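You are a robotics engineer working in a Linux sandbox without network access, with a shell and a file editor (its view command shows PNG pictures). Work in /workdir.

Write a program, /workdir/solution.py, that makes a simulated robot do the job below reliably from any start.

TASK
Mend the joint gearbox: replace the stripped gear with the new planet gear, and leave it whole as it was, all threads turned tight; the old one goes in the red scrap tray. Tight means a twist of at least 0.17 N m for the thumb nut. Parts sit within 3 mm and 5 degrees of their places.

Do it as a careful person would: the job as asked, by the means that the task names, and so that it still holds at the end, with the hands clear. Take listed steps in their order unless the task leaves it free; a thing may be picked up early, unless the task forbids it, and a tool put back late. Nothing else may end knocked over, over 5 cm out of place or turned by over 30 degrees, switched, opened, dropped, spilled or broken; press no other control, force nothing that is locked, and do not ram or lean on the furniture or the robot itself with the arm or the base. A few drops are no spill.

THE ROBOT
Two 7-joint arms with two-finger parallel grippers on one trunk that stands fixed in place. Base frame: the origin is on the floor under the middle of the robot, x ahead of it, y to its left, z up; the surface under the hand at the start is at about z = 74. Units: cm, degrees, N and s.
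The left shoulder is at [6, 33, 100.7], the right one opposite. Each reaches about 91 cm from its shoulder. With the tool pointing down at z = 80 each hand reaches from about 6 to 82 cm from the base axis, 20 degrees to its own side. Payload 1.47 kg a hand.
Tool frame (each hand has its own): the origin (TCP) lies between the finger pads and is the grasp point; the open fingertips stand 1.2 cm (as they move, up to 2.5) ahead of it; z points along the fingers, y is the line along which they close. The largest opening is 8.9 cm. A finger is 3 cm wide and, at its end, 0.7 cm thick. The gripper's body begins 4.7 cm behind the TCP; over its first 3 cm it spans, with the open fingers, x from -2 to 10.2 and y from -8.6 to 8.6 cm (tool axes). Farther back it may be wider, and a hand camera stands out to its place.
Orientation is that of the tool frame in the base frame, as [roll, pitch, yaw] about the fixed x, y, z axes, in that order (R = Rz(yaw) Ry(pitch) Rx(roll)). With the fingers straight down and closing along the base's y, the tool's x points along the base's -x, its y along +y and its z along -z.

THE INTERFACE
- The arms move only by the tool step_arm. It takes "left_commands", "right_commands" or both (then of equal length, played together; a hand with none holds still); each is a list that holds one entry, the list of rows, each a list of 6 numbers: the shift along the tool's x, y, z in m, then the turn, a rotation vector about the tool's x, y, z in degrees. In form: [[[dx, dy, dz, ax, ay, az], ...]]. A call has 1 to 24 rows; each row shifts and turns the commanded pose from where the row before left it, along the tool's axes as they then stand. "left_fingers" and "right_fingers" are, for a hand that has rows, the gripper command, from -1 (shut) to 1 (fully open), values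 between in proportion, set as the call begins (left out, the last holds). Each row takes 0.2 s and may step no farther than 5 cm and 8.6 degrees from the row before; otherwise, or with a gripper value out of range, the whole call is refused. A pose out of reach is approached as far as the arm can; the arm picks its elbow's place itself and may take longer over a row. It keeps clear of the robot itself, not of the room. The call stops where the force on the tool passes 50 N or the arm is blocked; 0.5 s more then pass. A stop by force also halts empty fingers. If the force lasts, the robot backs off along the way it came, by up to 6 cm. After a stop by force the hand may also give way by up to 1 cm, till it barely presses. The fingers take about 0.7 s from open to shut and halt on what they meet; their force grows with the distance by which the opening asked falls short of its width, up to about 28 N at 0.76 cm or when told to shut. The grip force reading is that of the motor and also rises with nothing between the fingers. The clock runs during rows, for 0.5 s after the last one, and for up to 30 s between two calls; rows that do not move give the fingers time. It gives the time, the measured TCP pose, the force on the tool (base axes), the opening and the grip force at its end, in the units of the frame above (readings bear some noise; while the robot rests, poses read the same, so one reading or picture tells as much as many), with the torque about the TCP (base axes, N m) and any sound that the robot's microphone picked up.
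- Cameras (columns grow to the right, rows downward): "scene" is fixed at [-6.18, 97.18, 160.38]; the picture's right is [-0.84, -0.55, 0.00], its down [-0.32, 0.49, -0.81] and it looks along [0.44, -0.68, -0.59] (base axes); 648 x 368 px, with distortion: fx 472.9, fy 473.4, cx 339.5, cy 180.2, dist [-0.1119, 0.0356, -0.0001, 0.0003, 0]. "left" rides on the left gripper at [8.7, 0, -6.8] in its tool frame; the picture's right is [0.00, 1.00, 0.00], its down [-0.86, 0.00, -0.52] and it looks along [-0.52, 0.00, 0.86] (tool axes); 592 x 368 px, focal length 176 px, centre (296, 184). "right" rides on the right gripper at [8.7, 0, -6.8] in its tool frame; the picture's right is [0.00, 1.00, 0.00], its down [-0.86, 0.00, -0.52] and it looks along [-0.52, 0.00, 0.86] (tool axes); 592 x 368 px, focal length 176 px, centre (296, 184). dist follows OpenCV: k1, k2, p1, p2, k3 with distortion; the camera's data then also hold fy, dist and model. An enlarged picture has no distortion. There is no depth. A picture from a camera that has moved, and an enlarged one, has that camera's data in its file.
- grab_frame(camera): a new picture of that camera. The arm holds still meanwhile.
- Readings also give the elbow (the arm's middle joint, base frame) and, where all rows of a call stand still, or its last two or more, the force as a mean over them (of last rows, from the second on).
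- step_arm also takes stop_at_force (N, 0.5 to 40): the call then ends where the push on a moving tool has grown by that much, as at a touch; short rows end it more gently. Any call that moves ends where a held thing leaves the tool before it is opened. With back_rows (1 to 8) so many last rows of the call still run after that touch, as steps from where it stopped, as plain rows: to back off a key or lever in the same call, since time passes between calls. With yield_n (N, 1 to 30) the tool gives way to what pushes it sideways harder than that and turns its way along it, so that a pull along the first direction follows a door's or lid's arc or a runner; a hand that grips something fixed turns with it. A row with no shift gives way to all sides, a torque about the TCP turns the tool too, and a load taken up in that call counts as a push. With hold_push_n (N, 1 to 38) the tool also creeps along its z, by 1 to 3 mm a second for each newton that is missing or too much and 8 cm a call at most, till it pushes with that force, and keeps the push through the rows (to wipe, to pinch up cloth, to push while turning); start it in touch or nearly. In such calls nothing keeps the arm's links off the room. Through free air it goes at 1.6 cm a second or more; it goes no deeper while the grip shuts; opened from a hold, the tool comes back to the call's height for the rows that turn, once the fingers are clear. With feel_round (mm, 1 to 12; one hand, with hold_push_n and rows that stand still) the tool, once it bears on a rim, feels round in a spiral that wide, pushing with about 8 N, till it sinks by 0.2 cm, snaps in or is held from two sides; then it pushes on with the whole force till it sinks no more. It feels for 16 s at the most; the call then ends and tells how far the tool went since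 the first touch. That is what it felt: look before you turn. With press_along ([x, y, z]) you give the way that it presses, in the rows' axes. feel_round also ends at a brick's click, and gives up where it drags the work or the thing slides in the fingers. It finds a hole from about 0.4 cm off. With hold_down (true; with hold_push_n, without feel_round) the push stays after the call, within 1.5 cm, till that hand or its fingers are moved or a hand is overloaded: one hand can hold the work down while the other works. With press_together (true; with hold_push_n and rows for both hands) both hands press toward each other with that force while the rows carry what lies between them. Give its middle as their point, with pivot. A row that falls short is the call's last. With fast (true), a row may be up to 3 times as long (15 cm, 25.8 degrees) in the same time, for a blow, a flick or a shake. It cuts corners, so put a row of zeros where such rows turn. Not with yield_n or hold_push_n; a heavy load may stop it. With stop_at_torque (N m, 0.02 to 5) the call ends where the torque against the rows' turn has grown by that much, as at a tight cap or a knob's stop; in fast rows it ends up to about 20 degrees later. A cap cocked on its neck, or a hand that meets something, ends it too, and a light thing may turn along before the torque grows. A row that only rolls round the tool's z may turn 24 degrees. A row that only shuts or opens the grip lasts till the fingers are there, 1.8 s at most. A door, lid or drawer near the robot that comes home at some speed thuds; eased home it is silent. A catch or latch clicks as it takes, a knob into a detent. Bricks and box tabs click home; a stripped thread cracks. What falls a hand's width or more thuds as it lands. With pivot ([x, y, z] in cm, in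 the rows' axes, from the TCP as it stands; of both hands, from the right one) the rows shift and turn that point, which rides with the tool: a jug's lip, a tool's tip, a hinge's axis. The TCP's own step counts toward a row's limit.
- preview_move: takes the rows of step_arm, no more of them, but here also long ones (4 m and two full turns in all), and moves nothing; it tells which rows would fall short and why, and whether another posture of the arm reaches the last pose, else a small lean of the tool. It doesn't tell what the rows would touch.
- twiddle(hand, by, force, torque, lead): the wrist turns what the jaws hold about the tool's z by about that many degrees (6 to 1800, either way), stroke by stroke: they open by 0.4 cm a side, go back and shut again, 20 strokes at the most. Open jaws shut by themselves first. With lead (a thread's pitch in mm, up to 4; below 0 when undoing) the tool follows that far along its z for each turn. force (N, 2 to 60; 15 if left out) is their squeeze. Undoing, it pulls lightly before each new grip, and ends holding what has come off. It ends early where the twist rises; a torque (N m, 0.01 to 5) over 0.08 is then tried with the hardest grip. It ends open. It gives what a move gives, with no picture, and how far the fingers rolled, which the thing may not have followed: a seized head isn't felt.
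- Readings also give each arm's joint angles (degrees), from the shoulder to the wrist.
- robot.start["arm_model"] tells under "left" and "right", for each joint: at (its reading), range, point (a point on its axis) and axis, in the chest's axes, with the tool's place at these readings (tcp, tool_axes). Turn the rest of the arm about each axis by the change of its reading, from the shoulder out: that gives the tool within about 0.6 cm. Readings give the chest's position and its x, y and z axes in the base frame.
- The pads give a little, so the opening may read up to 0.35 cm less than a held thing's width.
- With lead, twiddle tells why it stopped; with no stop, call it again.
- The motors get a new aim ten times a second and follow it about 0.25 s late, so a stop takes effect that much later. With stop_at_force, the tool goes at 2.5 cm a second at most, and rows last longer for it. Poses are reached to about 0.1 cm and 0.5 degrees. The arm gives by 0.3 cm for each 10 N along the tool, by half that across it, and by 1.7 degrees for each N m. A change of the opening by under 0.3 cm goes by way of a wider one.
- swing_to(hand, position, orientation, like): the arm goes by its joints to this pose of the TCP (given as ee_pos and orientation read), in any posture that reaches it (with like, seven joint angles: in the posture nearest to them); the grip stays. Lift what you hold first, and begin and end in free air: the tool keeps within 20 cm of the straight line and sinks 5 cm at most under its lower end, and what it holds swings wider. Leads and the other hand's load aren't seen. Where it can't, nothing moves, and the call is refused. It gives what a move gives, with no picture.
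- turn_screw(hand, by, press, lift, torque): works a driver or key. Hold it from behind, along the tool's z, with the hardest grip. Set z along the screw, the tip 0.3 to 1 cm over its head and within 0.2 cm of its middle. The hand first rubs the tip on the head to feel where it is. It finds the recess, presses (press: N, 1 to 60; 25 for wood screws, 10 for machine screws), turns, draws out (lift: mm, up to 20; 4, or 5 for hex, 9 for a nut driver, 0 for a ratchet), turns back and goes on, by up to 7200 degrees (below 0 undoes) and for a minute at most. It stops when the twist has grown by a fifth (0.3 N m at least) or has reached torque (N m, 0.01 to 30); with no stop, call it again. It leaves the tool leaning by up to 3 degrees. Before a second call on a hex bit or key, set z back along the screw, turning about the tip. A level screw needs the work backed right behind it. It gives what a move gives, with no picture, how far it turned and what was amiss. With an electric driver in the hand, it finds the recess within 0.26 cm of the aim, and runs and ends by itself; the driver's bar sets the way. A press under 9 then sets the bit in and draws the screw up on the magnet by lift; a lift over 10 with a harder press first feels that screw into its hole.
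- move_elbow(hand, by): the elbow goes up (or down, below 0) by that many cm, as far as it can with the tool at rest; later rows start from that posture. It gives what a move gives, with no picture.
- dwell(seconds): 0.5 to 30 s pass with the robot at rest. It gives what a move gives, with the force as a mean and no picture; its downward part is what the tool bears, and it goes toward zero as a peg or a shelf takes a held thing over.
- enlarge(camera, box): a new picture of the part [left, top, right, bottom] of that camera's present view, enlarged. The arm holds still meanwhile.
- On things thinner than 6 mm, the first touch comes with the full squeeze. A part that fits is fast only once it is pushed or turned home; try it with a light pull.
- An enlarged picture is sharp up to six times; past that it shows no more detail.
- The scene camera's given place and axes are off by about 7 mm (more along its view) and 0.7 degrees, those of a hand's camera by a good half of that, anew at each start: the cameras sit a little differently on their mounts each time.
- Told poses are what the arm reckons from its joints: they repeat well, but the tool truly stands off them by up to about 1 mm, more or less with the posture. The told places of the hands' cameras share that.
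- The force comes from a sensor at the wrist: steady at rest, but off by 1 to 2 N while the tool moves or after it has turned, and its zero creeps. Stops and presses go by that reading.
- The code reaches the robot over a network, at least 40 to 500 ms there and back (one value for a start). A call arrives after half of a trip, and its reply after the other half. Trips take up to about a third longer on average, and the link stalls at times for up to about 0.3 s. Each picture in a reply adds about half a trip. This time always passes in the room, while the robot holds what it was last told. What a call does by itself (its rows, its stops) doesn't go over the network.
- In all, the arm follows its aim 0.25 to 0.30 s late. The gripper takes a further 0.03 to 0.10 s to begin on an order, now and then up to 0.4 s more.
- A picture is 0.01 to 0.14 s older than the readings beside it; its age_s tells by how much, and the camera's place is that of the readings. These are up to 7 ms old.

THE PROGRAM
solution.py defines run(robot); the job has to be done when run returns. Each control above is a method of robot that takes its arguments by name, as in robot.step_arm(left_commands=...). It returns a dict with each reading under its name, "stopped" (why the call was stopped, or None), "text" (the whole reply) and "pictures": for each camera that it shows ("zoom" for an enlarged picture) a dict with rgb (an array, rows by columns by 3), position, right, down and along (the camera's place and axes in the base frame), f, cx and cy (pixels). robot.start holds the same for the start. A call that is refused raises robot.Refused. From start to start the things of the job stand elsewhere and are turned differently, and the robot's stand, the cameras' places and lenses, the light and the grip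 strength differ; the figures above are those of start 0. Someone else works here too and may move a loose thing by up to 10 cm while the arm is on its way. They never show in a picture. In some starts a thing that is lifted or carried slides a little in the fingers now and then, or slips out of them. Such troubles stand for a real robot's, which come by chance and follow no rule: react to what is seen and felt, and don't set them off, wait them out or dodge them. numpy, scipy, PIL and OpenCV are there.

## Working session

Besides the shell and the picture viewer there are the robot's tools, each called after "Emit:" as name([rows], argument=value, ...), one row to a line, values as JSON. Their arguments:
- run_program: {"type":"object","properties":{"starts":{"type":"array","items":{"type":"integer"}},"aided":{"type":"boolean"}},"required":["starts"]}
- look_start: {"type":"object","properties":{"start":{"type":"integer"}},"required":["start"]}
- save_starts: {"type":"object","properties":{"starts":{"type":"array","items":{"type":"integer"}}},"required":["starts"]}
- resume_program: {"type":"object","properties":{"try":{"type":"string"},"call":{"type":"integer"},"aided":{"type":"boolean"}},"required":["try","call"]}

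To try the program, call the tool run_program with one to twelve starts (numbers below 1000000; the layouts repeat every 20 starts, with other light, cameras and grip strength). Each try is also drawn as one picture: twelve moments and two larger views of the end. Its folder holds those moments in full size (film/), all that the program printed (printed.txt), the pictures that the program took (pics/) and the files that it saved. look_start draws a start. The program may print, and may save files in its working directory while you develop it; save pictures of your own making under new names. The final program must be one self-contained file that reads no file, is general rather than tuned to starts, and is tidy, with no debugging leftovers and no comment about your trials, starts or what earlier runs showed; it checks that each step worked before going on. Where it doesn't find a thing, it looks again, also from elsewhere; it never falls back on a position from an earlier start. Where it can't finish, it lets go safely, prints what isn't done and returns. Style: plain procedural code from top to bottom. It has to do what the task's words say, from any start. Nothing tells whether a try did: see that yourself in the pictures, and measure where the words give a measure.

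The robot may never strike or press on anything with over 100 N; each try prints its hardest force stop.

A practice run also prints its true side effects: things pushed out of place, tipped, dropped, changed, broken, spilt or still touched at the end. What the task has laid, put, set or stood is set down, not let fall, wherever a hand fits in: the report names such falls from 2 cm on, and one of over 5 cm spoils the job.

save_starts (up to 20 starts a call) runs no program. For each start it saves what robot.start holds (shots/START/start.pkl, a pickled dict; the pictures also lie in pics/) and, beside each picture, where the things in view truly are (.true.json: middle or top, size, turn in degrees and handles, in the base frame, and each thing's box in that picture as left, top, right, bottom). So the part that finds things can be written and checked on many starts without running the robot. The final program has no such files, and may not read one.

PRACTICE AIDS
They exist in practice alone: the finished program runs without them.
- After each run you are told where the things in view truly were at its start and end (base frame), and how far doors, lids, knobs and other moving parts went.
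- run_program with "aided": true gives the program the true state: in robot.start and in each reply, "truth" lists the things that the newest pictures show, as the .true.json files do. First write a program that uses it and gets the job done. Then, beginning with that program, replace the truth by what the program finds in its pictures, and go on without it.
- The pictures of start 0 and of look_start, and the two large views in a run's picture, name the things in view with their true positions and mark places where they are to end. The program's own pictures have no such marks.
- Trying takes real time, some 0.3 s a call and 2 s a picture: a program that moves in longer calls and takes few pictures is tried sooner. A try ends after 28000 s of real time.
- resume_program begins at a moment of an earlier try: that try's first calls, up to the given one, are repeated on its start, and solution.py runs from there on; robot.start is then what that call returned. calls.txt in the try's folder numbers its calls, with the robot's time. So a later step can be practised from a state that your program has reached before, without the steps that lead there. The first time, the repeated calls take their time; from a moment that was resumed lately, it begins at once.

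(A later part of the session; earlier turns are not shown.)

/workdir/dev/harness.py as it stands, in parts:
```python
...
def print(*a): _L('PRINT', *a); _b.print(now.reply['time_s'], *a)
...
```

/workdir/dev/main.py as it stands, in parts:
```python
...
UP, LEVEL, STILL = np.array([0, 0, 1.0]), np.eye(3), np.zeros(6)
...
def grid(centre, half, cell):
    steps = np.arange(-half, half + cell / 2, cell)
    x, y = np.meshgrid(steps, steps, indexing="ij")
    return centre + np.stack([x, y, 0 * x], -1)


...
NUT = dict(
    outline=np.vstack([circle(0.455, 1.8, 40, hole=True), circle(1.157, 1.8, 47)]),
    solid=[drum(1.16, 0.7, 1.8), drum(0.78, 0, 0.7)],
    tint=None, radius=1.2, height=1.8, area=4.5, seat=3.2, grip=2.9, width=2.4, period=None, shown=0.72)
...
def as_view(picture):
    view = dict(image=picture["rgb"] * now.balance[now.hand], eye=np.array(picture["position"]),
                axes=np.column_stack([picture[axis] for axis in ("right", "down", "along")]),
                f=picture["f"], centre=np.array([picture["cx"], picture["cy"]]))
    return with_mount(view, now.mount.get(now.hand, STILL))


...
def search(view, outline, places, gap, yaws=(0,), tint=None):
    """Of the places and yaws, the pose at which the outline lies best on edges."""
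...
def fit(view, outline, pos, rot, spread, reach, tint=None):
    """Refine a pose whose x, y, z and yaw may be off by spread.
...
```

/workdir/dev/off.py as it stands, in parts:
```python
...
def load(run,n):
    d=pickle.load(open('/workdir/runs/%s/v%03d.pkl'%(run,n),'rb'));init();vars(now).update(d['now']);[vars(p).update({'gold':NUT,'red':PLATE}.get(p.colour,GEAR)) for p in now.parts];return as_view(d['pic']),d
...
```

Emit:
run_program(starts=[112,113,114,115,116,117,118,119,734512,281935,906417,558160])

```text
start 112: the program ran to its end; ended at 1002 s after 454 calls; force stops 0; side effects: none; picture: runs/017_start112/film.png
truly, at the start (base frame, cm): joint motor middle [44.3, 0.1, 78.2], turned -90.0 degrees; ring gear middle [44.3, 0.1, 78.9], turned 0.0 degrees; sun gear middle [44.3, 0.1, 79.6], turned -90.0 degrees; planet gear middle [48.4, 0.1, 79.6], turned 0.0 degrees; planet gear middle [62.1, -14.4, 75.3], turned -114.0 degrees; planet gear middle [42.3, -3.4, 79.6], turned -120.0 degrees; keeper plate middle [45.4, 0.1, 81.9], turned -90.0 degrees; thumb nut middle [48.4, 0.1, 82.4], turned -90.0 degrees; thumb nut middle [42.3, 3.6, 82.4], turned -90.0 degrees; thumb nut middle [42.3, -3.4, 82.4], turned -90.0 degrees; stripped gear middle [42.3, 3.5, 79.6], turned 120.0 degrees; red scrap tray top [62.4, 14.1, 74.4], turned -168.0 degrees; red plug middle [43.2, -26.9, 74.7], turned 0.0 degrees; orange plug middle [49.4, -26.9, 74.7], turned 0.0 degrees; black plug middle [37.0, -26.9, 74.6], turned 0.0 degrees; scrap tray middle [62.4, 14.1, 75.5], turned -168.0 degrees
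truly, at the end (base frame, cm): joint motor middle [44.3, 0.1, 78.2], turned -90.0 degrees; ring gear middle [44.3, 0.0, 78.9], turned 0.0 degrees; sun gear middle [44.3, 0.0, 79.6], turned -90.0 degrees; planet gear middle [48.4, 0.0, 79.6], turned 0.0 degrees; planet gear middle [42.3, 3.5, 79.6], turned -97.0 degrees; planet gear middle [42.3, -3.5, 79.6], turned -120.0 degrees; keeper plate middle [45.4, 0.0, 81.9], turned -90.0 degrees; thumb nut middle [48.4, 0.0, 82.5], turned -62.0 degrees; thumb nut middle [42.3, 3.6, 82.5], turned 7.0 degrees; thumb nut middle [42.3, -3.4, 82.5], turned -99.0 degrees; stripped gear middle [62.5, 14.0, 75.7], turned 140.0 degrees; red scrap tray top [62.4, 14.1, 74.4], turned -168.0 degrees; black plug middle [37.0, -26.9, 74.6], turned 0.0 degrees; red plug middle [43.2, -26.9, 74.7], turned 0.0 degrees; orange plug middle [49.4, -26.9, 74.7], turned 0.0 degrees
The gearbox is mended.

start 113: the program ran to its end; ended at 950 s after 452 calls; force stops 0; side effects: none; picture: runs/017_start113/film.png
truly, at the start (base frame, cm): joint motor middle [44.8, -11.0, 78.2], turned -63.0 degrees; ring gear middle [44.8, -11.0, 78.9], turned 27.0 degrees; sun gear middle [44.8, -11.0, 79.6], turned -63.0 degrees; planet gear middle [48.4, -9.1, 79.6], turned 27.0 degrees; planet gear middle [61.2, -0.2, 75.3], turned -68.0 degrees; planet gear middle [44.6, -15.0, 79.6], turned -93.0 degrees; keeper plate middle [45.7, -10.5, 81.9], turned -63.0 degrees; thumb nut middle [48.4, -9.1, 82.4], turned -63.0 degrees; thumb nut middle [41.4, -8.8, 82.4], turned -63.0 degrees; thumb nut middle [44.6, -15.0, 82.4], turned -63.0 degrees; stripped gear middle [41.4, -8.8, 79.6], turned 147.0 degrees; red scrap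 tray top [56.5, 10.5, 74.4], turned -90.0 degrees; red plug middle [43.2, -41.9, 74.7], turned 0.0 degrees; orange plug middle [49.4, -41.9, 74.7], turned 0.0 degrees; black plug middle [37.0, -41.9, 74.6], turned 0.0 degrees; scrap tray middle [56.5, 10.5, 75.5], turned -90.0 degrees
truly, at the end (base frame, cm): joint motor middle [44.7, -11.0, 78.2], turned -63.0 degrees; ring gear middle [44.7, -11.0, 78.9], turned 27.0 degrees; sun gear middle [44.7, -11.0, 79.6], turned -63.0 degrees; planet gear middle [48.3, -9.1, 79.6], turned 27.0 degrees; planet gear middle [41.4, -8.9, 79.6], turned -44.0 degrees; planet gear middle [44.5, -15.1, 79.6], turned -93.0 degrees; keeper plate middle [45.7, -10.5, 81.9], turned -63.0 degrees; thumb nut middle [48.3, -9.1, 82.4], turned -144.0 degrees; thumb nut middle [41.3, -8.8, 82.4], turned 145.0 degrees; thumb nut middle [44.5, -15.0, 82.4], turned 107.0 degrees; stripped gear middle [56.6, 10.5, 75.7], turned 157.0 degrees; red scrap tray top [56.5, 10.5, 74.4], turned -90.0 degrees; black plug middle [37.0, -41.9, 74.6], turned 0.0 degrees; red plug middle [43.2, -41.9, 74.7], turned 0.0 degrees; orange plug middle [49.4, -41.9, 74.7], turned 0.0 degrees
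The gearbox is mended.

start 114: the program ran to its end; ended at 920 s after 426 calls; force stops 0; side effects: none; picture: runs/017_start114/film.png
truly, at the start (base frame, cm): joint motor middle [32.7, -17.7, 78.2], turned -78.0 degrees; ring gear middle [32.7, -17.7, 78.9], turned 12.0 degrees; sun gear middle [32.7, -17.7, 79.6], turned -78.0 degrees; planet gear middle [36.6, -16.8, 79.6], turned 12.0 degrees; planet gear middle [54.1, -23.9, 75.3], turned -122.0 degrees; planet gear middle [31.4, -21.6, 79.6], turned -108.0 degrees; keeper plate middle [33.7, -17.5, 81.9], turned -78.0 degrees; thumb nut middle [36.6, -16.8, 82.4], turned -78.0 degrees; thumb nut middle [29.9, -14.7, 82.4], turned -78.0 degrees; thumb nut middle [31.5, -21.6, 82.4], turned -78.0 degrees; stripped gear middle [30.0, -14.8, 79.6], turned 132.0 degrees; red scrap tray top [50.9, -3.9, 74.4], turned 83.0 degrees; scrap tray middle [50.9, -3.9, 75.5], turned 83.0 degrees; gearbox leaflet middle [71.1, -1.0, 87.3], turned -89.0 degrees; orange plug middle [39.4, -36.9, 74.7], turned 0.0 degrees; red plug middle [33.2, -36.9, 74.7], turned 0.0 degrees
truly, at the end (base frame, cm): joint motor middle [32.7, -17.8, 78.2], turned -78.0 degrees; ring gear middle [32.7, -17.8, 78.9], turned 12.0 degrees; sun gear middle [32.7, -17.8, 79.6], turned -78.0 degrees; planet gear middle [36.6, -16.9, 79.6], turned 12.0 degrees; planet gear middle [29.9, -14.8, 79.6], turned -156.0 degrees; planet gear middle [31.4, -21.6, 79.6], turned -108.0 degrees; keeper plate middle [33.7, -17.5, 81.9], turned -78.0 degrees; thumb nut middle [36.6, -16.9, 82.4], turned -102.0 degrees; thumb nut middle [29.9, -14.8, 82.4], turned 132.0 degrees; thumb nut middle [31.5, -21.6, 82.4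], turned 114.0 degrees; stripped gear middle [50.8, -3.9, 75.7], turned 133.0 degrees; red scrap tray top [50.9, -3.9, 74.4], turned 83.0 degrees; red plug middle [33.2, -36.9, 74.7], turned 0.0 degrees; black plug middle [27.0, -36.9, 74.6], turned 0.0 degrees; orange plug middle [39.4, -36.9, 74.7], turned 0.0 degrees
The gearbox is mended.

start 115: the program ran to its end; ended at 1052 s after 427 calls; force stops 0; side effects: none; picture: runs/017_start115/film.png
truly, at the start (base frame, cm): joint motor middle [55.7, 6.1, 78.2], turned -97.0 degrees; ring gear middle [55.7, 6.1, 78.9], turned -7.0 degrees; sun gear middle [55.7, 6.1, 79.6], turned -97.0 degrees; planet gear middle [59.7, 5.6, 79.6], turned -7.0 degrees; planet gear middle [51.6, -8.2, 75.3], turned 8.0 degrees; planet gear middle [53.3, 2.8, 79.6], turned -127.0 degrees; keeper plate middle [56.7, 6.0, 81.9], turned -97.0 degrees; thumb nut middle [59.7, 5.6, 82.4], turned -97.0 degrees; thumb nut middle [54.1, 9.8, 82.4], turned -97.0 degrees; thumb nut middle [53.3, 2.8, 82.4], turned -97.0 degrees; stripped gear middle [54.1, 9.7, 79.6], turned 113.0 degrees; red scrap tray top [51.5, 25.5, 74.4], turned -90.0 degrees; scrap tray middle [51.5, 25.5, 75.5], turned -90.0 degrees; red plug middle [38.2, -26.9, 74.7], turned 0.0 degrees; black plug middle [32.0, -26.9, 74.6], turned 0.0 degrees; orange plug middle [44.4, -26.9, 74.7], turned 0.0 degrees
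truly, at the end (base frame, cm): joint motor middle [55.7, 6.1, 78.2], turned -97.0 degrees; ring gear middle [55.7, 6.1, 78.9], turned -7.0 degrees; sun gear middle [55.7, 6.1, 79.6], turned -97.0 degrees; planet gear middle [59.7, 5.6, 79.6], turned -7.0 degrees; planet gear middle [54.2, 9.9, 79.6], turned 17.0 degrees; planet gear middle [53.3, 2.9, 79.6], turned -127.0 degrees; keeper plate middle [56.8, 6.0, 81.9], turned -97.0 degrees; thumb nut middle [59.7, 5.6, 82.5], turned 46.0 degrees; thumb nut middle [54.1, 9.8, 82.5], turned 52.0 degrees; thumb nut middle [53.3, 2.9, 82.5], turned -14.0 degrees; stripped gear middle [51.5, 25.4, 75.7], turned 143.0 degrees; red scrap tray top [51.5, 25.5, 74.4], turned -90.0 degrees; black plug middle [32.0, -26.9, 74.6], turned 0.0 degrees; red plug middle [38.2, -26.9, 74.7], turned 0.0 degrees; orange plug middle [44.4, -26.9, 74.7], turned 0.0 degrees
The gearbox is mended.

start 116: the program ran to its end; ended at 951 s after 454 calls; force stops 0; side effects: none; picture: runs/017_start116/film.png
truly, at the start (base frame, cm): joint motor middle [42.0, 2.5, 78.2], turned -107.0 degrees; ring gear middle [42.0, 2.5, 78.9], turned -17.0 degrees; sun gear middle [42.0, 2.5, 79.6], turned -107.0 degrees; planet gear middle [45.9, 1.3, 79.6], turned -17.0 degrees; planet gear middle [44.5, -17.8, 75.3], turned -169.0 degrees; planet gear middle [39.1, -0.3, 79.6], turned -137.0 degrees; keeper plate middle [43.0, 2.2, 81.9], turned -107.0 degrees; thumb nut middle [45.9, 1.3, 82.4], turned -107.0 degrees; thumb nut middle [41.1, 6.4, 82.4], turned -107.0 degrees; thumb nut middle [39.1, -0.3, 82.4], turned -107.0 degrees; stripped gear middle [41.1, 6.4, 79.6], turned 103.0 degrees; red scrap tray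 top [51.5, 25.5, 74.4], turned -90.0 degrees; scrap tray middle [51.5, 25.5, 75.5], turned -90.0 degrees; orange plug middle [44.4, -26.9, 74.7], turned 0.0 degrees; red plug middle [38.2, -26.9, 74.7], turned 0.0 degrees; black plug middle [32.0, -26.9, 74.6], turned 0.0 degrees
truly, at the end (base frame, cm): joint motor middle [42.0, 2.5, 78.2], turned -107.0 degrees; ring gear middle [42.0, 2.5, 78.9], turned -17.0 degrees; sun gear middle [42.0, 2.4, 79.6], turned -105.0 degrees; planet gear middle [45.9, 1.3, 79.6], turned -17.0 degrees; planet gear middle [41.0, 6.4, 79.6], turned -93.0 degrees; planet gear middle [39.0, -0.3, 79.6], turned -137.0 degrees; keeper plate middle [43.0, 2.2, 81.9], turned -107.0 degrees; thumb nut middle [45.9, 1.3, 82.4], turned 84.0 degrees; thumb nut middle [41.1, 6.4, 82.4], turned -156.0 degrees; thumb nut middle [39.0, -0.3, 82.4], turned 158.0 degrees; stripped gear middle [51.4, 25.5, 75.7], turned 133.0 degrees; red scrap tray top [51.5, 25.5, 74.4], turned -90.0 degrees; black plug middle [32.0, -26.9, 74.6], turned 0.0 degrees; red plug middle [38.2, -26.9, 74.7], turned 0.0 degrees; orange plug middle [44.4, -26.9, 74.7], turned 0.0 degrees
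The gearbox is mended.

start 117: the program ran to its end; ended at 1006 s after 427 calls; force stops 0; side effects: none; picture: runs/017_start117/film.png
truly, at the start (base frame, cm): joint motor middle [30.8, -6.1, 78.2], turned -94.0 degrees; ring gear middle [30.8, -6.1, 78.9], turned -4.0 degrees; sun gear middle [30.8, -6.1, 79.6], turned -94.0 degrees; planet gear middle [34.9, -6.4, 79.6], turned -4.0 degrees; planet gear middle [54.1, -10.7, 75.3], turned 118.0 degrees; planet gear middle [28.6, -9.5, 79.6], turned -124.0 degrees; keeper plate middle [31.9, -6.2, 81.9], turned -94.0 degrees; thumb nut middle [34.9, -6.4, 82.4], turned -94.0 degrees; thumb nut middle [29.0, -2.5, 82.4], turned -94.0 degrees; thumb nut middle [28.6, -9.5, 82.4], turned -94.0 degrees; stripped gear middle [29.1, -2.6, 79.6], turned 116.0 degrees; red scrap tray top [51.7, 7.3, 74.4], turned -145.0 degrees; orange plug middle [39.4, -31.9, 74.7], turned 0.0 degrees; red plug middle [33.2, -31.9, 74.7], turned 0.0 degrees; black plug middle [27.0, -31.9, 74.6], turned 0.0 degrees; scrap tray middle [51.7, 7.3, 75.5], turned -145.0 degrees
truly, at the end (base frame, cm): joint motor middle [30.8, -6.1, 78.2], turned -94.0 degrees; ring gear middle [30.8, -6.1, 78.9], turned -4.0 degrees; sun gear middle [30.8, -6.1, 79.6], turned -94.0 degrees; planet gear middle [34.9, -6.4, 79.6], turned -4.0 degrees; planet gear middle [29.0, -2.5, 79.6], turned 117.0 degrees; planet gear middle [28.5, -9.5, 79.6], turned -124.0 degrees; keeper plate middle [31.9, -6.2, 81.9], turned -94.0 degrees; thumb nut middle [34.8, -6.4, 82.5], turned -122.0 degrees; thumb nut middle [29.0, -2.5, 82.5], turned -47.0 degrees; thumb nut middle [28.5, -9.5, 82.5], turned -56.0 degrees; stripped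 gear middle [51.8, 7.3, 75.7], turned 116.0 degrees; red scrap tray top [51.7, 7.3, 74.4], turned -145.0 degrees; red plug middle [33.2, -31.9, 74.7], turned 0.0 degrees; black plug middle [27.0, -31.9, 74.6], turned 0.0 degrees; orange plug middle [39.4, -31.9, 74.7], turned 0.0 degrees
The gearbox is mended.

start 118: the program ran to its end; ended at 949 s after 448 calls; force stops 0; side effects: none; picture: runs/017_start118/film.png
truly, at the start (base frame, cm): joint motor middle [53.8, -6.7, 78.2], turned -99.0 degrees; ring gear middle [53.8, -6.7, 78.9], turned -9.0 degrees; sun gear middle [53.8, -6.7, 79.6], turned -99.0 degrees; planet gear middle [57.9, -7.3, 79.6], turned -9.0 degrees; planet gear middle [53.5, -25.7, 75.3], turned -63.0 degrees; planet gear middle [51.3, -9.8, 79.6], turned -129.0 degrees; keeper plate middle [54.9, -6.8, 81.9], turned -99.0 degrees; thumb nut middle [57.8, -7.3, 82.4], turned -99.0 degrees; thumb nut middle [52.4, -2.9, 82.4], turned -99.0 degrees; thumb nut middle [51.3, -9.8, 82.4], turned -99.0 degrees; stripped gear middle [52.4, -3.0, 79.6], turned 111.0 degrees; red scrap tray top [56.5, 10.5, 74.4], turned -90.0 degrees; red plug middle [43.2, -41.9, 74.7], turned 0.0 degrees; black plug middle [37.0, -41.9, 74.6], turned 0.0 degrees; orange plug middle [49.4, -41.9, 74.7], turned 0.0 degrees; scrap tray middle [56.5, 10.5, 75.5], turned -90.0 degrees
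truly, at the end (base frame, cm): joint motor middle [53.8, -6.7, 78.2], turned -99.0 degrees; ring gear middle [53.8, -6.7, 78.9], turned -9.0 degrees; sun gear middle [53.8, -6.7, 79.6], turned -99.0 degrees; planet gear middle [57.8, -7.3, 79.6], turned -9.0 degrees; planet gear middle [52.4, -2.9, 79.6], turned -33.0 degrees; planet gear middle [51.3, -9.9, 79.6], turned -129.0 degrees; keeper plate middle [54.9, -6.8, 81.9], turned -99.0 degrees; thumb nut middle [57.8, -7.3, 82.5], turned -151.0 degrees; thumb nut middle [52.3, -2.9, 82.5], turned -104.0 degrees; thumb nut middle [51.3, -9.8, 82.5], turned -87.0 degrees; stripped gear middle [56.6, 10.6, 75.7], turned 111.0 degrees; red scrap tray top [56.5, 10.5, 74.4], turned -90.0 degrees; black plug middle [37.0, -41.9, 74.6], turned 0.0 degrees; red plug middle [43.2, -41.9, 74.7], turned 0.0 degrees; orange plug middle [49.4, -41.9, 74.7], turned 0.0 degrees
The gearbox is mended.

start 119: the program ran to its end; ended at 1046 s after 474 calls; force stops 0; side effects: none; picture: runs/017_start119/film.png
truly, at the start (base frame, cm): joint motor middle [42.8, -13.3, 78.2], turned -86.0 degrees; ring gear middle [42.8, -13.3, 78.9], turned 4.0 degrees; sun gear middle [42.8, -13.3, 79.6], turned -86.0 degrees; planet gear middle [46.9, -13.1, 79.6], turned 4.0 degrees; planet gear middle [58.7, -22.4, 75.3], turned 160.0 degrees; planet gear middle [41.0, -17.0, 79.6], turned -116.0 degrees; keeper plate middle [43.9, -13.3, 81.9], turned -86.0 degrees; thumb nut middle [46.9, -13.1, 82.4], turned -86.0 degrees; thumb nut middle [40.6, -10.0, 82.4], turned -86.0 degrees; thumb nut middle [41.0, -17.0, 82.4], turned -86.0 degrees; stripped gear middle [40.6, -10.0, 79.6], turned 124.0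 degrees; red scrap tray top [62.7, -4.5, 74.4], turned -28.0 degrees; scrap tray middle [62.7, -4.5, 75.5], turned -28.0 degrees; red plug middle [43.2, -41.9, 74.7], turned 0.0 degrees; black plug middle [37.0, -41.9, 74.6], turned 0.0 degrees; orange plug middle [49.4, -41.9, 74.7], turned 0.0 degrees
truly, at the end (base frame, cm): joint motor middle [42.7, -13.2, 78.2], turned -86.0 degrees; ring gear middle [42.8, -13.2, 78.9], turned 3.0 degrees; sun gear middle [42.7, -13.2, 79.6], turned -86.0 degrees; planet gear middle [46.8, -12.9, 79.6], turned 4.0 degrees; planet gear middle [40.5, -9.9, 79.6], turned -118.0 degrees; planet gear middle [40.9, -16.9, 79.6], turned -116.0 degrees; keeper plate middle [43.8, -13.2, 81.9], turned -87.0 degrees; thumb nut middle [46.8, -12.9, 82.5], turned -103.0 degrees; thumb nut middle [40.5, -9.8, 82.5], turned 82.0 degrees; thumb nut middle [40.9, -16.8, 82.4], turned 59.0 degrees; stripped gear middle [62.7, -4.5, 75.7], turned 124.0 degrees; red scrap tray top [62.7, -4.5, 74.4], turned -28.0 degrees; black plug middle [37.0, -41.9, 74.6], turned 0.0 degrees; red plug middle [43.2, -41.9, 74.7], turned 0.0 degrees; orange plug middle [49.4, -41.9, 74.7], turned 0.0 degrees
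Trying to put on the first thumb nut: the fingers did not close on the first thumb nut.
The gearbox is mended.

start 734512: the program ran to its end; ended at 1171 s after 450 calls; force stops 0; side effects: none; picture: runs/017_start734512/film.png
truly, at the start (base frame, cm): joint motor middle [44.3, 0.1, 78.2], turned -90.0 degrees; ring gear middle [44.3, 0.1, 78.9], turned 0.0 degrees; sun gear middle [44.3, 0.1, 79.6], turned -90.0 degrees; planet gear middle [48.4, 0.1, 79.6], turned 0.0 degrees; planet gear middle [62.1, -14.4, 75.3], turned -114.0 degrees; planet gear middle [42.3, -3.4, 79.6], turned -120.0 degrees; keeper plate middle [45.4, 0.1, 81.9], turned -90.0 degrees; thumb nut middle [48.4, 0.1, 82.4], turned -90.0 degrees; thumb nut middle [42.3, 3.6, 82.4], turned -90.0 degrees; thumb nut middle [42.3, -3.4, 82.4], turned -90.0 degrees; stripped gear middle [42.3, 3.5, 79.6], turned 120.0 degrees; red scrap tray top [62.4, 14.1, 74.4], turned -168.0 degrees; red plug middle [43.2, -26.9, 74.7], turned 0.0 degrees; black plug middle [37.0, -26.9, 74.6], turned 0.0 degrees; orange plug middle [49.4, -26.9, 74.7], turned 0.0 degrees; scrap tray middle [62.4, 14.1, 75.5], turned -168.0 degrees
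truly, at the end (base frame, cm): joint motor middle [44.3, 0.1, 78.2], turned -90.0 degrees; ring gear middle [44.3, 0.1, 78.9], turned 0.0 degrees; sun gear middle [44.3, 0.1, 79.6], turned -90.0 degrees; planet gear middle [48.4, 0.1, 79.6], turned 0.0 degrees; planet gear middle [42.3, 3.5, 79.6], turned -96.0 degrees; planet gear middle [42.2, -3.4, 79.6], turned -120.0 degrees; keeper plate middle [45.3, 0.1, 81.9], turned -91.0 degrees; thumb nut middle [48.3, 0.1, 82.4], turned 113.0 degrees; thumb nut middle [42.3, 3.6, 82.5], turned 14.0 degrees; thumb nut middle [42.3, -3.4, 82.5], turned -113.0 degrees; stripped gear middle [62.4, 14.1, 75.7], turned 120.0 degrees; red scrap tray top [62.4, 14.1, 74.4], turned -168.0 degrees; black plug middle [37.0, -26.9, 74.6], turned 0.0 degrees; red plug middle [43.2, -26.9, 74.7], turned 0.0 degrees; orange plug middle [49.4, -26.9, 74.7], turned 0.0 degrees
The gearbox is mended.

start 281935: the program ran to its end; ended at 993 s after 460 calls; force stops 0; side effects: none; picture: runs/017_start281935/film.png
truly, at the start (base frame, cm): joint motor middle [55.7, 6.1, 78.2], turned -97.0 degrees; ring gear middle [55.7, 6.1, 78.9], turned -7.0 degrees; sun gear middle [55.7, 6.1, 79.6], turned -97.0 degrees; planet gear middle [59.7, 5.6, 79.6], turned -7.0 degrees; planet gear middle [51.6, -8.2, 75.3], turned 8.0 degrees; planet gear middle [53.3, 2.8, 79.6], turned -127.0 degrees; keeper plate middle [56.7, 6.0, 81.9], turned -97.0 degrees; thumb nut middle [59.7, 5.6, 82.4], turned -97.0 degrees; thumb nut middle [54.1, 9.8, 82.4], turned -97.0 degrees; thumb nut middle [53.3, 2.8, 82.4], turned -97.0 degrees; stripped gear middle [54.1, 9.7, 79.6], turned 113.0 degrees; red scrap tray top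 [51.5, 25.5, 74.4], turned -90.0 degrees; scrap tray middle [51.5, 25.5, 75.5], turned -90.0 degrees; orange plug middle [44.4, -26.9, 74.7], turned 0.0 degrees; red plug middle [38.2, -26.9, 74.7], turned 0.0 degrees; black plug middle [32.0, -26.9, 74.6], turned 0.0 degrees
truly, at the end (base frame, cm): joint motor middle [55.7, 6.0, 78.2], turned -97.0 degrees; ring gear middle [55.7, 6.0, 78.9], turned -7.0 degrees; sun gear middle [55.7, 6.0, 79.6], turned -97.0 degrees; planet gear middle [59.7, 5.5, 79.6], turned -7.0 degrees; planet gear middle [54.1, 9.7, 79.6], turned 17.0 degrees; planet gear middle [53.3, 2.8, 79.6], turned -127.0 degrees; keeper plate middle [56.7, 5.9, 81.9], turned -97.0 degrees; thumb nut middle [59.7, 5.5, 82.4], turned -46.0 degrees; thumb nut middle [54.1, 9.8, 82.4], turned 129.0 degrees; thumb nut middle [53.3, 2.8, 82.4], turned 18.0 degrees; stripped gear middle [51.7, 25.3, 75.7], turned 143.0 degrees; red scrap tray top [51.5, 25.5, 74.4], turned -90.0 degrees; black plug middle [32.0, -26.9, 74.6], turned 0.0 degrees; red plug middle [38.2, -26.9, 74.7], turned 0.0 degrees; orange plug middle [44.4, -26.9, 74.7], turned 0.0 degrees
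Trying to put on the second thumb nut: the second thumb nut did not meet its stud.
The gearbox is mended.

start 906417: the program ran to its end; ended at 1091 s after 449 calls; force stops 0; side effects: none; picture: runs/017_start906417/film.png
truly, at the start (base frame, cm): joint motor middle [30.8, -6.1, 78.2], turned -94.0 degrees; ring gear middle [30.8, -6.1, 78.9], turned -4.0 degrees; sun gear middle [30.8, -6.1, 79.6], turned -94.0 degrees; planet gear middle [34.9, -6.4, 79.6], turned -4.0 degrees; planet gear middle [54.1, -10.7, 75.3], turned 118.0 degrees; planet gear middle [28.6, -9.5, 79.6], turned -124.0 degrees; keeper plate middle [31.9, -6.2, 81.9], turned -94.0 degrees; thumb nut middle [34.9, -6.4, 82.4], turned -94.0 degrees; thumb nut middle [29.0, -2.5, 82.4], turned -94.0 degrees; thumb nut middle [28.6, -9.5, 82.4], turned -94.0 degrees; stripped gear middle [29.1, -2.6, 79.6], turned 116.0 degrees; red scrap tray top [51.7, 7.3, 74.4], turned -145.0 degrees; scrap tray middle [51.7, 7.3, 75.5], turned -145.0 degrees; orange plug middle [39.4, -31.9, 74.7], turned 0.0 degrees; red plug middle [33.2, -31.9, 74.7], turned 0.0 degrees; black plug middle [27.0, -31.9, 74.6], turned 0.0 degrees
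truly, at the end (base frame, cm): joint motor middle [30.8, -6.2, 78.2], turned -94.0 degrees; ring gear middle [30.8, -6.2, 78.9], turned -4.0 degrees; sun gear middle [30.8, -6.2, 79.6], turned -94.0 degrees; planet gear middle [34.8, -6.5, 79.6], turned -4.0 degrees; planet gear middle [29.0, -2.6, 79.6], turned 141.0 degrees; planet gear middle [28.5, -9.6, 79.6], turned -124.0 degrees; keeper plate middle [31.8, -6.3, 81.9], turned -94.0 degrees; thumb nut middle [34.8, -6.5, 82.5], turned 159.0 degrees; thumb nut middle [29.0, -2.6, 82.5], turned -68.0 degrees; thumb nut middle [28.5, -9.6, 82.4], turned -113.0 degrees; stripped gear middle [51.7, 7.3, 75.7], turned 116.0 degrees; red scrap tray top [51.7, 7.3, 74.4], turned -145.0 degrees; red plug middle [33.2, -31.9, 74.7], turned 0.0 degrees; black plug middle [27.0, -31.9, 74.6], turned 0.0 degrees; orange plug middle [39.4, -31.9, 74.7], turned 0.0 degrees
Trying to put on the keeper plate: the keeper plate does not sit straight in the fingers.
The gearbox is mended.

start 558160: the program ran to its end; ended at 1012 s after 457 calls; force stops 0; side effects: none; picture: runs/017_start558160/film.png
truly, at the start (base frame, cm): joint motor middle [38.3, 16.8, 78.2], turned -92.0 degrees; ring gear middle [38.3, 16.8, 78.9], turned -2.0 degrees; sun gear middle [38.3, 16.8, 79.6], turned -92.0 degrees; planet gear middle [42.4, 16.7, 79.6], turned -2.0 degrees; planet gear middle [43.9, 0.9, 75.3], turned 56.0 degrees; planet gear middle [36.1, 13.4, 79.6], turned -122.0 degrees; keeper plate middle [39.3, 16.8, 81.9], turned -92.0 degrees; thumb nut middle [42.3, 16.7, 82.4], turned -92.0 degrees; thumb nut middle [36.4, 20.4, 82.4], turned -92.0 degrees; thumb nut middle [36.1, 13.4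, 82.4], turned -92.0 degrees; stripped gear middle [36.4, 20.4, 79.6], turned 118.0 degrees; red scrap tray top [54.1, 11.7, 74.4], turned 91.0 degrees; gearbox leaflet middle [73.2, 5.9, 87.3], turned -95.0 degrees; scrap tray middle [54.1, 11.7, 75.5], turned 91.0 degrees; orange plug middle [39.4, -26.9, 74.7], turned 0.0 degrees
truly, at the end (base frame, cm): joint motor middle [38.2, 16.8, 78.2], turned -92.0 degrees; ring gear middle [38.2, 16.8, 78.9], turned -2.0 degrees; sun gear middle [38.2, 16.8, 79.6], turned -92.0 degrees; planet gear middle [42.3, 16.7, 79.6], turned -2.0 degrees; planet gear middle [36.3, 20.4, 79.6], turned 118.0 degrees; planet gear middle [36.0, 13.4, 79.6], turned -122.0 degrees; keeper plate middle [39.2, 16.8, 81.9], turned -92.0 degrees; thumb nut middle [42.2, 16.6, 82.5], turned 54.0 degrees; thumb nut middle [36.3, 20.4, 82.5], turned -177.0 degrees; thumb nut middle [36.0, 13.4, 82.5], turned 145.0 degrees; stripped gear middle [54.1, 11.6, 75.7], turned 98.0 degrees; red scrap tray top [54.1, 11.7, 74.4], turned 91.0 degrees; red plug middle [33.2, -26.9, 74.7], turned 0.0 degrees; black plug middle [27.0, -26.9, 74.6], turned 0.0 degrees; orange plug middle [39.4, -26.9, 74.7], turned 0.0 degrees
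Trying to put on the new gear: the fingers did not close on the new gear.
The gearbox is mended.
```

```bash
cd /workdir; for d in runs/017_start*; do echo -n "${d#runs/017_start}:$(grep -c twiddle $d/calls.txt) "; done; echo; d=runs/017_start281935; grep -n twiddle $d/calls.txt; a=$(grep -m1 -n twiddle $d/calls.txt | cut -d: -f1); sed -n "$a,$((a+70))p" $d/calls.txt | awk '{printf "%s:%s:%s ", $1,$2,substr($4,1,2)}'; echo; ls $d/pics | grep png | awk -F_ -v a=$a '$1>a' | tr '\n' ' '
```

```text
112:3 113:3 114:3 115:3 116:3 117:4 118:3 119:3 281935:3 558160:3 734512:3 906417:3 
311:311 657.3 s twiddle
391:391 845.0 s twiddle
443:443 969.5 s twiddle
311:657.3:tw 312:659.0:st 313:660.0:st 314:661.9:st 315:663.0:st 316:665.1:st 317:666.6:st 318:666.7:en 319:669.0:st 320:669.2:en 321:670.1:st 322:671.8:st 323:675.0:sw 324:675.1:gr 325:678.7:st 326:678.8:en 327:680.2:st 328:685.6:st 329:686.9:st 330:688.3:st 331:688.4:en 332:693.8:st 333:696.2:st 334:696.4:en 335:702.1:st 336:703.6:st 337:703.7:en 338:703.9:en 339:705.1:st 340:706.8:st 341:708.2:st 342:708.4:en 343:710.1:st 344:712.7:st 345:718.2:st 346:719.3:st 347:721.1:st 348:722.4:st 349:727.5:st 350:729.1:st 351:735.3:sw 352:735.4:gr 353:738.5:st 354:738.7:en 355:740.0:st 356:745.5:st 357:746.7:st 358:747.8:st 359:748.0:en 360:753.3:st 361:756.0:st 362:756.1:en 363:761.9:st 364:763.7:st 365:763.9:en 366:764.1:en 367:765.2:st 368:766.9:st 369:768.7:st 370:772.0:st 371:776.1:st 372:777.1:st 373:780.4:st 374:784.5:st 375:785.5:st 376:788.9:st 377:792.9:st 378:794.0:st 379:797.3:st 380:801.5:st 381:802.6:st 
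315_left.png 317_zoom.png 323_zoom.png 326_zoom.png 328_zoom.png 329_zoom.png 364_zoom.png 366_zoom.png 370_left.png 372_zoom.png 377_zoom.png 381_zoom.png 384_zoom.png 385_zoom.png 389_zoom.png 400_left.png 402_zoom.png 407_zoom.png 410_zoom.png 413_zoom.png 414_zoom.png 448_zoom.png 450_zoom.png 454_left.png 457_zoom.png 462_zoom.png 465_zoom.png 468_zoom.png 469_zoom.png 503_zoom.png 505_zoom.png 509_left.png 510_zoom.png 
```

```bash
cd /workdir; python3 - <<'E'
import json,numpy as np
from PIL import Image
d='runs/017_start281935/pics/'
ims=[]
for n in (377,385,389,414):
    j=json.load(open(d+'%d_zoom.json'%n)); print(n,j.get('position'))
    ims.append(np.array(Image.open(d+'%d_zoom.png'%n).convert('RGB').resize((444,276))))
Image.fromarray(np.vstack([np.hstack(ims[:2]),np.hstack(ims[2:])])).save('pics/m.png')
E
```

```text
377 [43.03, 7.74, 83.66]
385 [49.36, 16.83, 94.32]
389 [49.33, 16.77, 92.21]
414 [49.29, 16.85, 94.25]
```

View /workdir/pics/m.png

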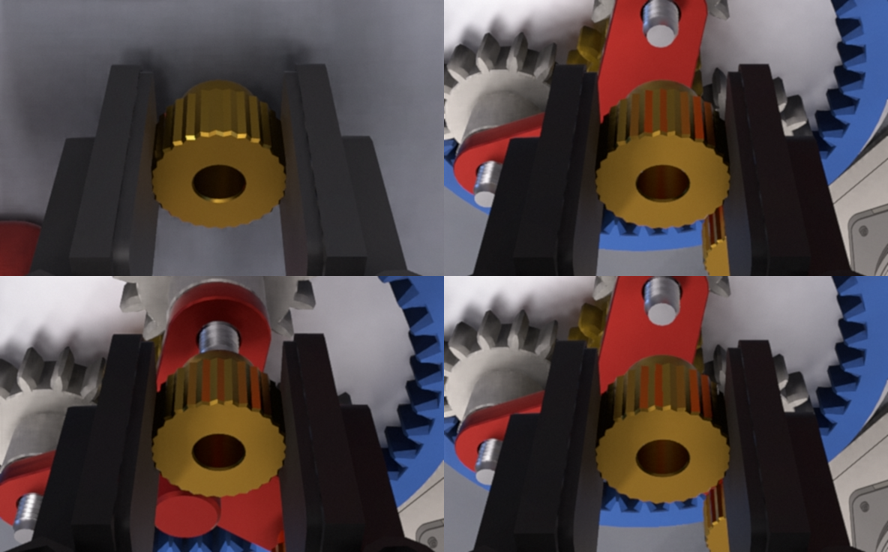

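```bash
cd /workdir/dev; cat > t4.py <<'E'
import json,numpy as np
from PIL import Image
from main import *
np.set_printoptions(precision=2,suppress=True)
d='../runs/017_start281935/pics/'
vars(now).update(hand='left',balance={'left':np.ones(3,np.float32)},mount={})
cam=np.array([[0,1,0],[-0.857,0,-0.515],[-0.515,0,0.857]]).T
for n in (323,329,377,385,389,407,414,462,469):
    j=json.load(open(d+'%d_zoom.json'%n)); j['rgb']=np.array(Image.open(d+'%d_zoom.png'%n).convert('RGB'))
    v=as_view(j); rot=v['axes']@cam.T; tcp=v['eye']-rot@[8.7,0,-6.8]
    p0=tcp-2.9*UP
    _,p,r=search(v,NUT['outline'],grid(p0,0.8,0.06),0.06)
    p1,_,q=fit(v,NUT['outline'],p,r,(1,1,0,0),0.12)
    p2,_,q2=fit(v,NUT['outline'],p,r,(1,1,1,0),0.12)
    print(n,tcp,'tilt',rot[:,2]*57.3,(p1-tcp)@rot,round(q,2),(p2-tcp)@rot,round(q2,2),round(j['cy']/j['f'],3))
E
python3 t4.py
```

```text
323 [39.96  9.22 76.9 ] tilt [ -0.19   0.05 -57.29] [-0.26 -0.02  2.9 ] 0.99 [-0.26 -0.02  2.91] 0.99 -0.04
329 [59.57  5.27 87.59] tilt [  0.01  -0.34 -57.29] [-0.25 -0.02  2.9 ] 0.99 [-0.27 -0.02  2.92] 0.99 -0.045
377 [43.03 16.44 76.86] tilt [  0.06   0.01 -57.29] [-0.34 -0.02  2.9 ] 0.98 [-0.37 -0.02  2.93] 0.97 -0.046
385 [54.23  9.6  87.55] tilt [  0.1   -0.16 -57.29] [-0.34 -0.03  2.9 ] 0.99 [-0.31 -0.03  2.87] 0.99 -0.046
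389 [54.2   9.53 85.45] tilt [  0.18  -0.19 -57.29] [-0.36 -0.03  2.9 ] 0.98 [-0.25 -0.03  2.81] 1.0 -0.054
407 [40.07  9.36 76.9 ] tilt [  0.16  -0.02 -57.29] [-0.31 -0.02  2.9 ] 0.94 [-0.36 -0.02  2.95] 0.95 -0.043
414 [54.17  9.6  87.51] tilt [  0.22  -0.28 -57.29] [-0.3  -0.03  2.9 ] 0.98 [-0.27 -0.03  2.87] 0.99 -0.046
462 [40.72  0.41 76.89] tilt [  0.23  -0.16 -57.29] [-0.17 -0.03  2.9 ] 0.95 [-0.15 -0.03  2.88] 0.97 -0.04
469 [53.43  2.59 87.27] tilt [  0.32   0.09 -57.29] [-0.18 -0.04  2.9 ] 0.99 [-0.17 -0.04  2.9 ] 0.99 -0.04
```

```bash
cd /workdir; for f in runs/01[05]_start*/log.txt; do grep -E '^<+ lower|^>+ screw_on' $f | grep -B1 screw_on | grep lower | awk '{print $3}'; done | sort -n | tr '\n' ' '; echo; for f in runs/015_start{24,33,34,37,15,55}/log.txt; do grep -E '^<+ measure_grip' $f | tail -6 | sed 's/.*\[\(.*\)\]$/\1/' | awk '{printf "%s ", $3}'; echo -n "| "; done
```

```text
-0.21 -0.19 -0.17 -0.16 -0.14 -0.13 -0.13 -0.12 -0.12 -0.11 -0.10 -0.09 -0.09 -0.09 -0.08 -0.08 -0.08 -0.08 -0.07 -0.07 -0.07 -0.06 -0.06 -0.06 -0.05 -0.05 -0.05 -0.05 -0.04 -0.04 -0.04 -0.03 -0.03 -0.03 -0.03 -0.03 -0.03 -0.03 -0.03 -0.02 -0.01 -0.01 -0.01 -0.01 -0.01 -0.01 -0.00 0.00 0.00 0.01 0.01 0.01 0.01 0.01 0.02 0.03 0.03 0.03 0.04 0.04 0.05 0.05 0.06 0.06 0.06 0.07 0.09 0.11 0.16 0.16 0.27 
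2.69 2.68 2.98 2.92 2.96 2.91 | 2.97 2.77 2.98 2.95 3. 2.98 | 3.01 3.03 3. 3.08 2.99 2.97 | 3.04 3.24 2.97 3.04 2.97 2.97 | 2.88 3.11 2.97 2.95 2.76 2.84 | 2.73 2.64 2.98 3. 2.98 2.91 | 
```

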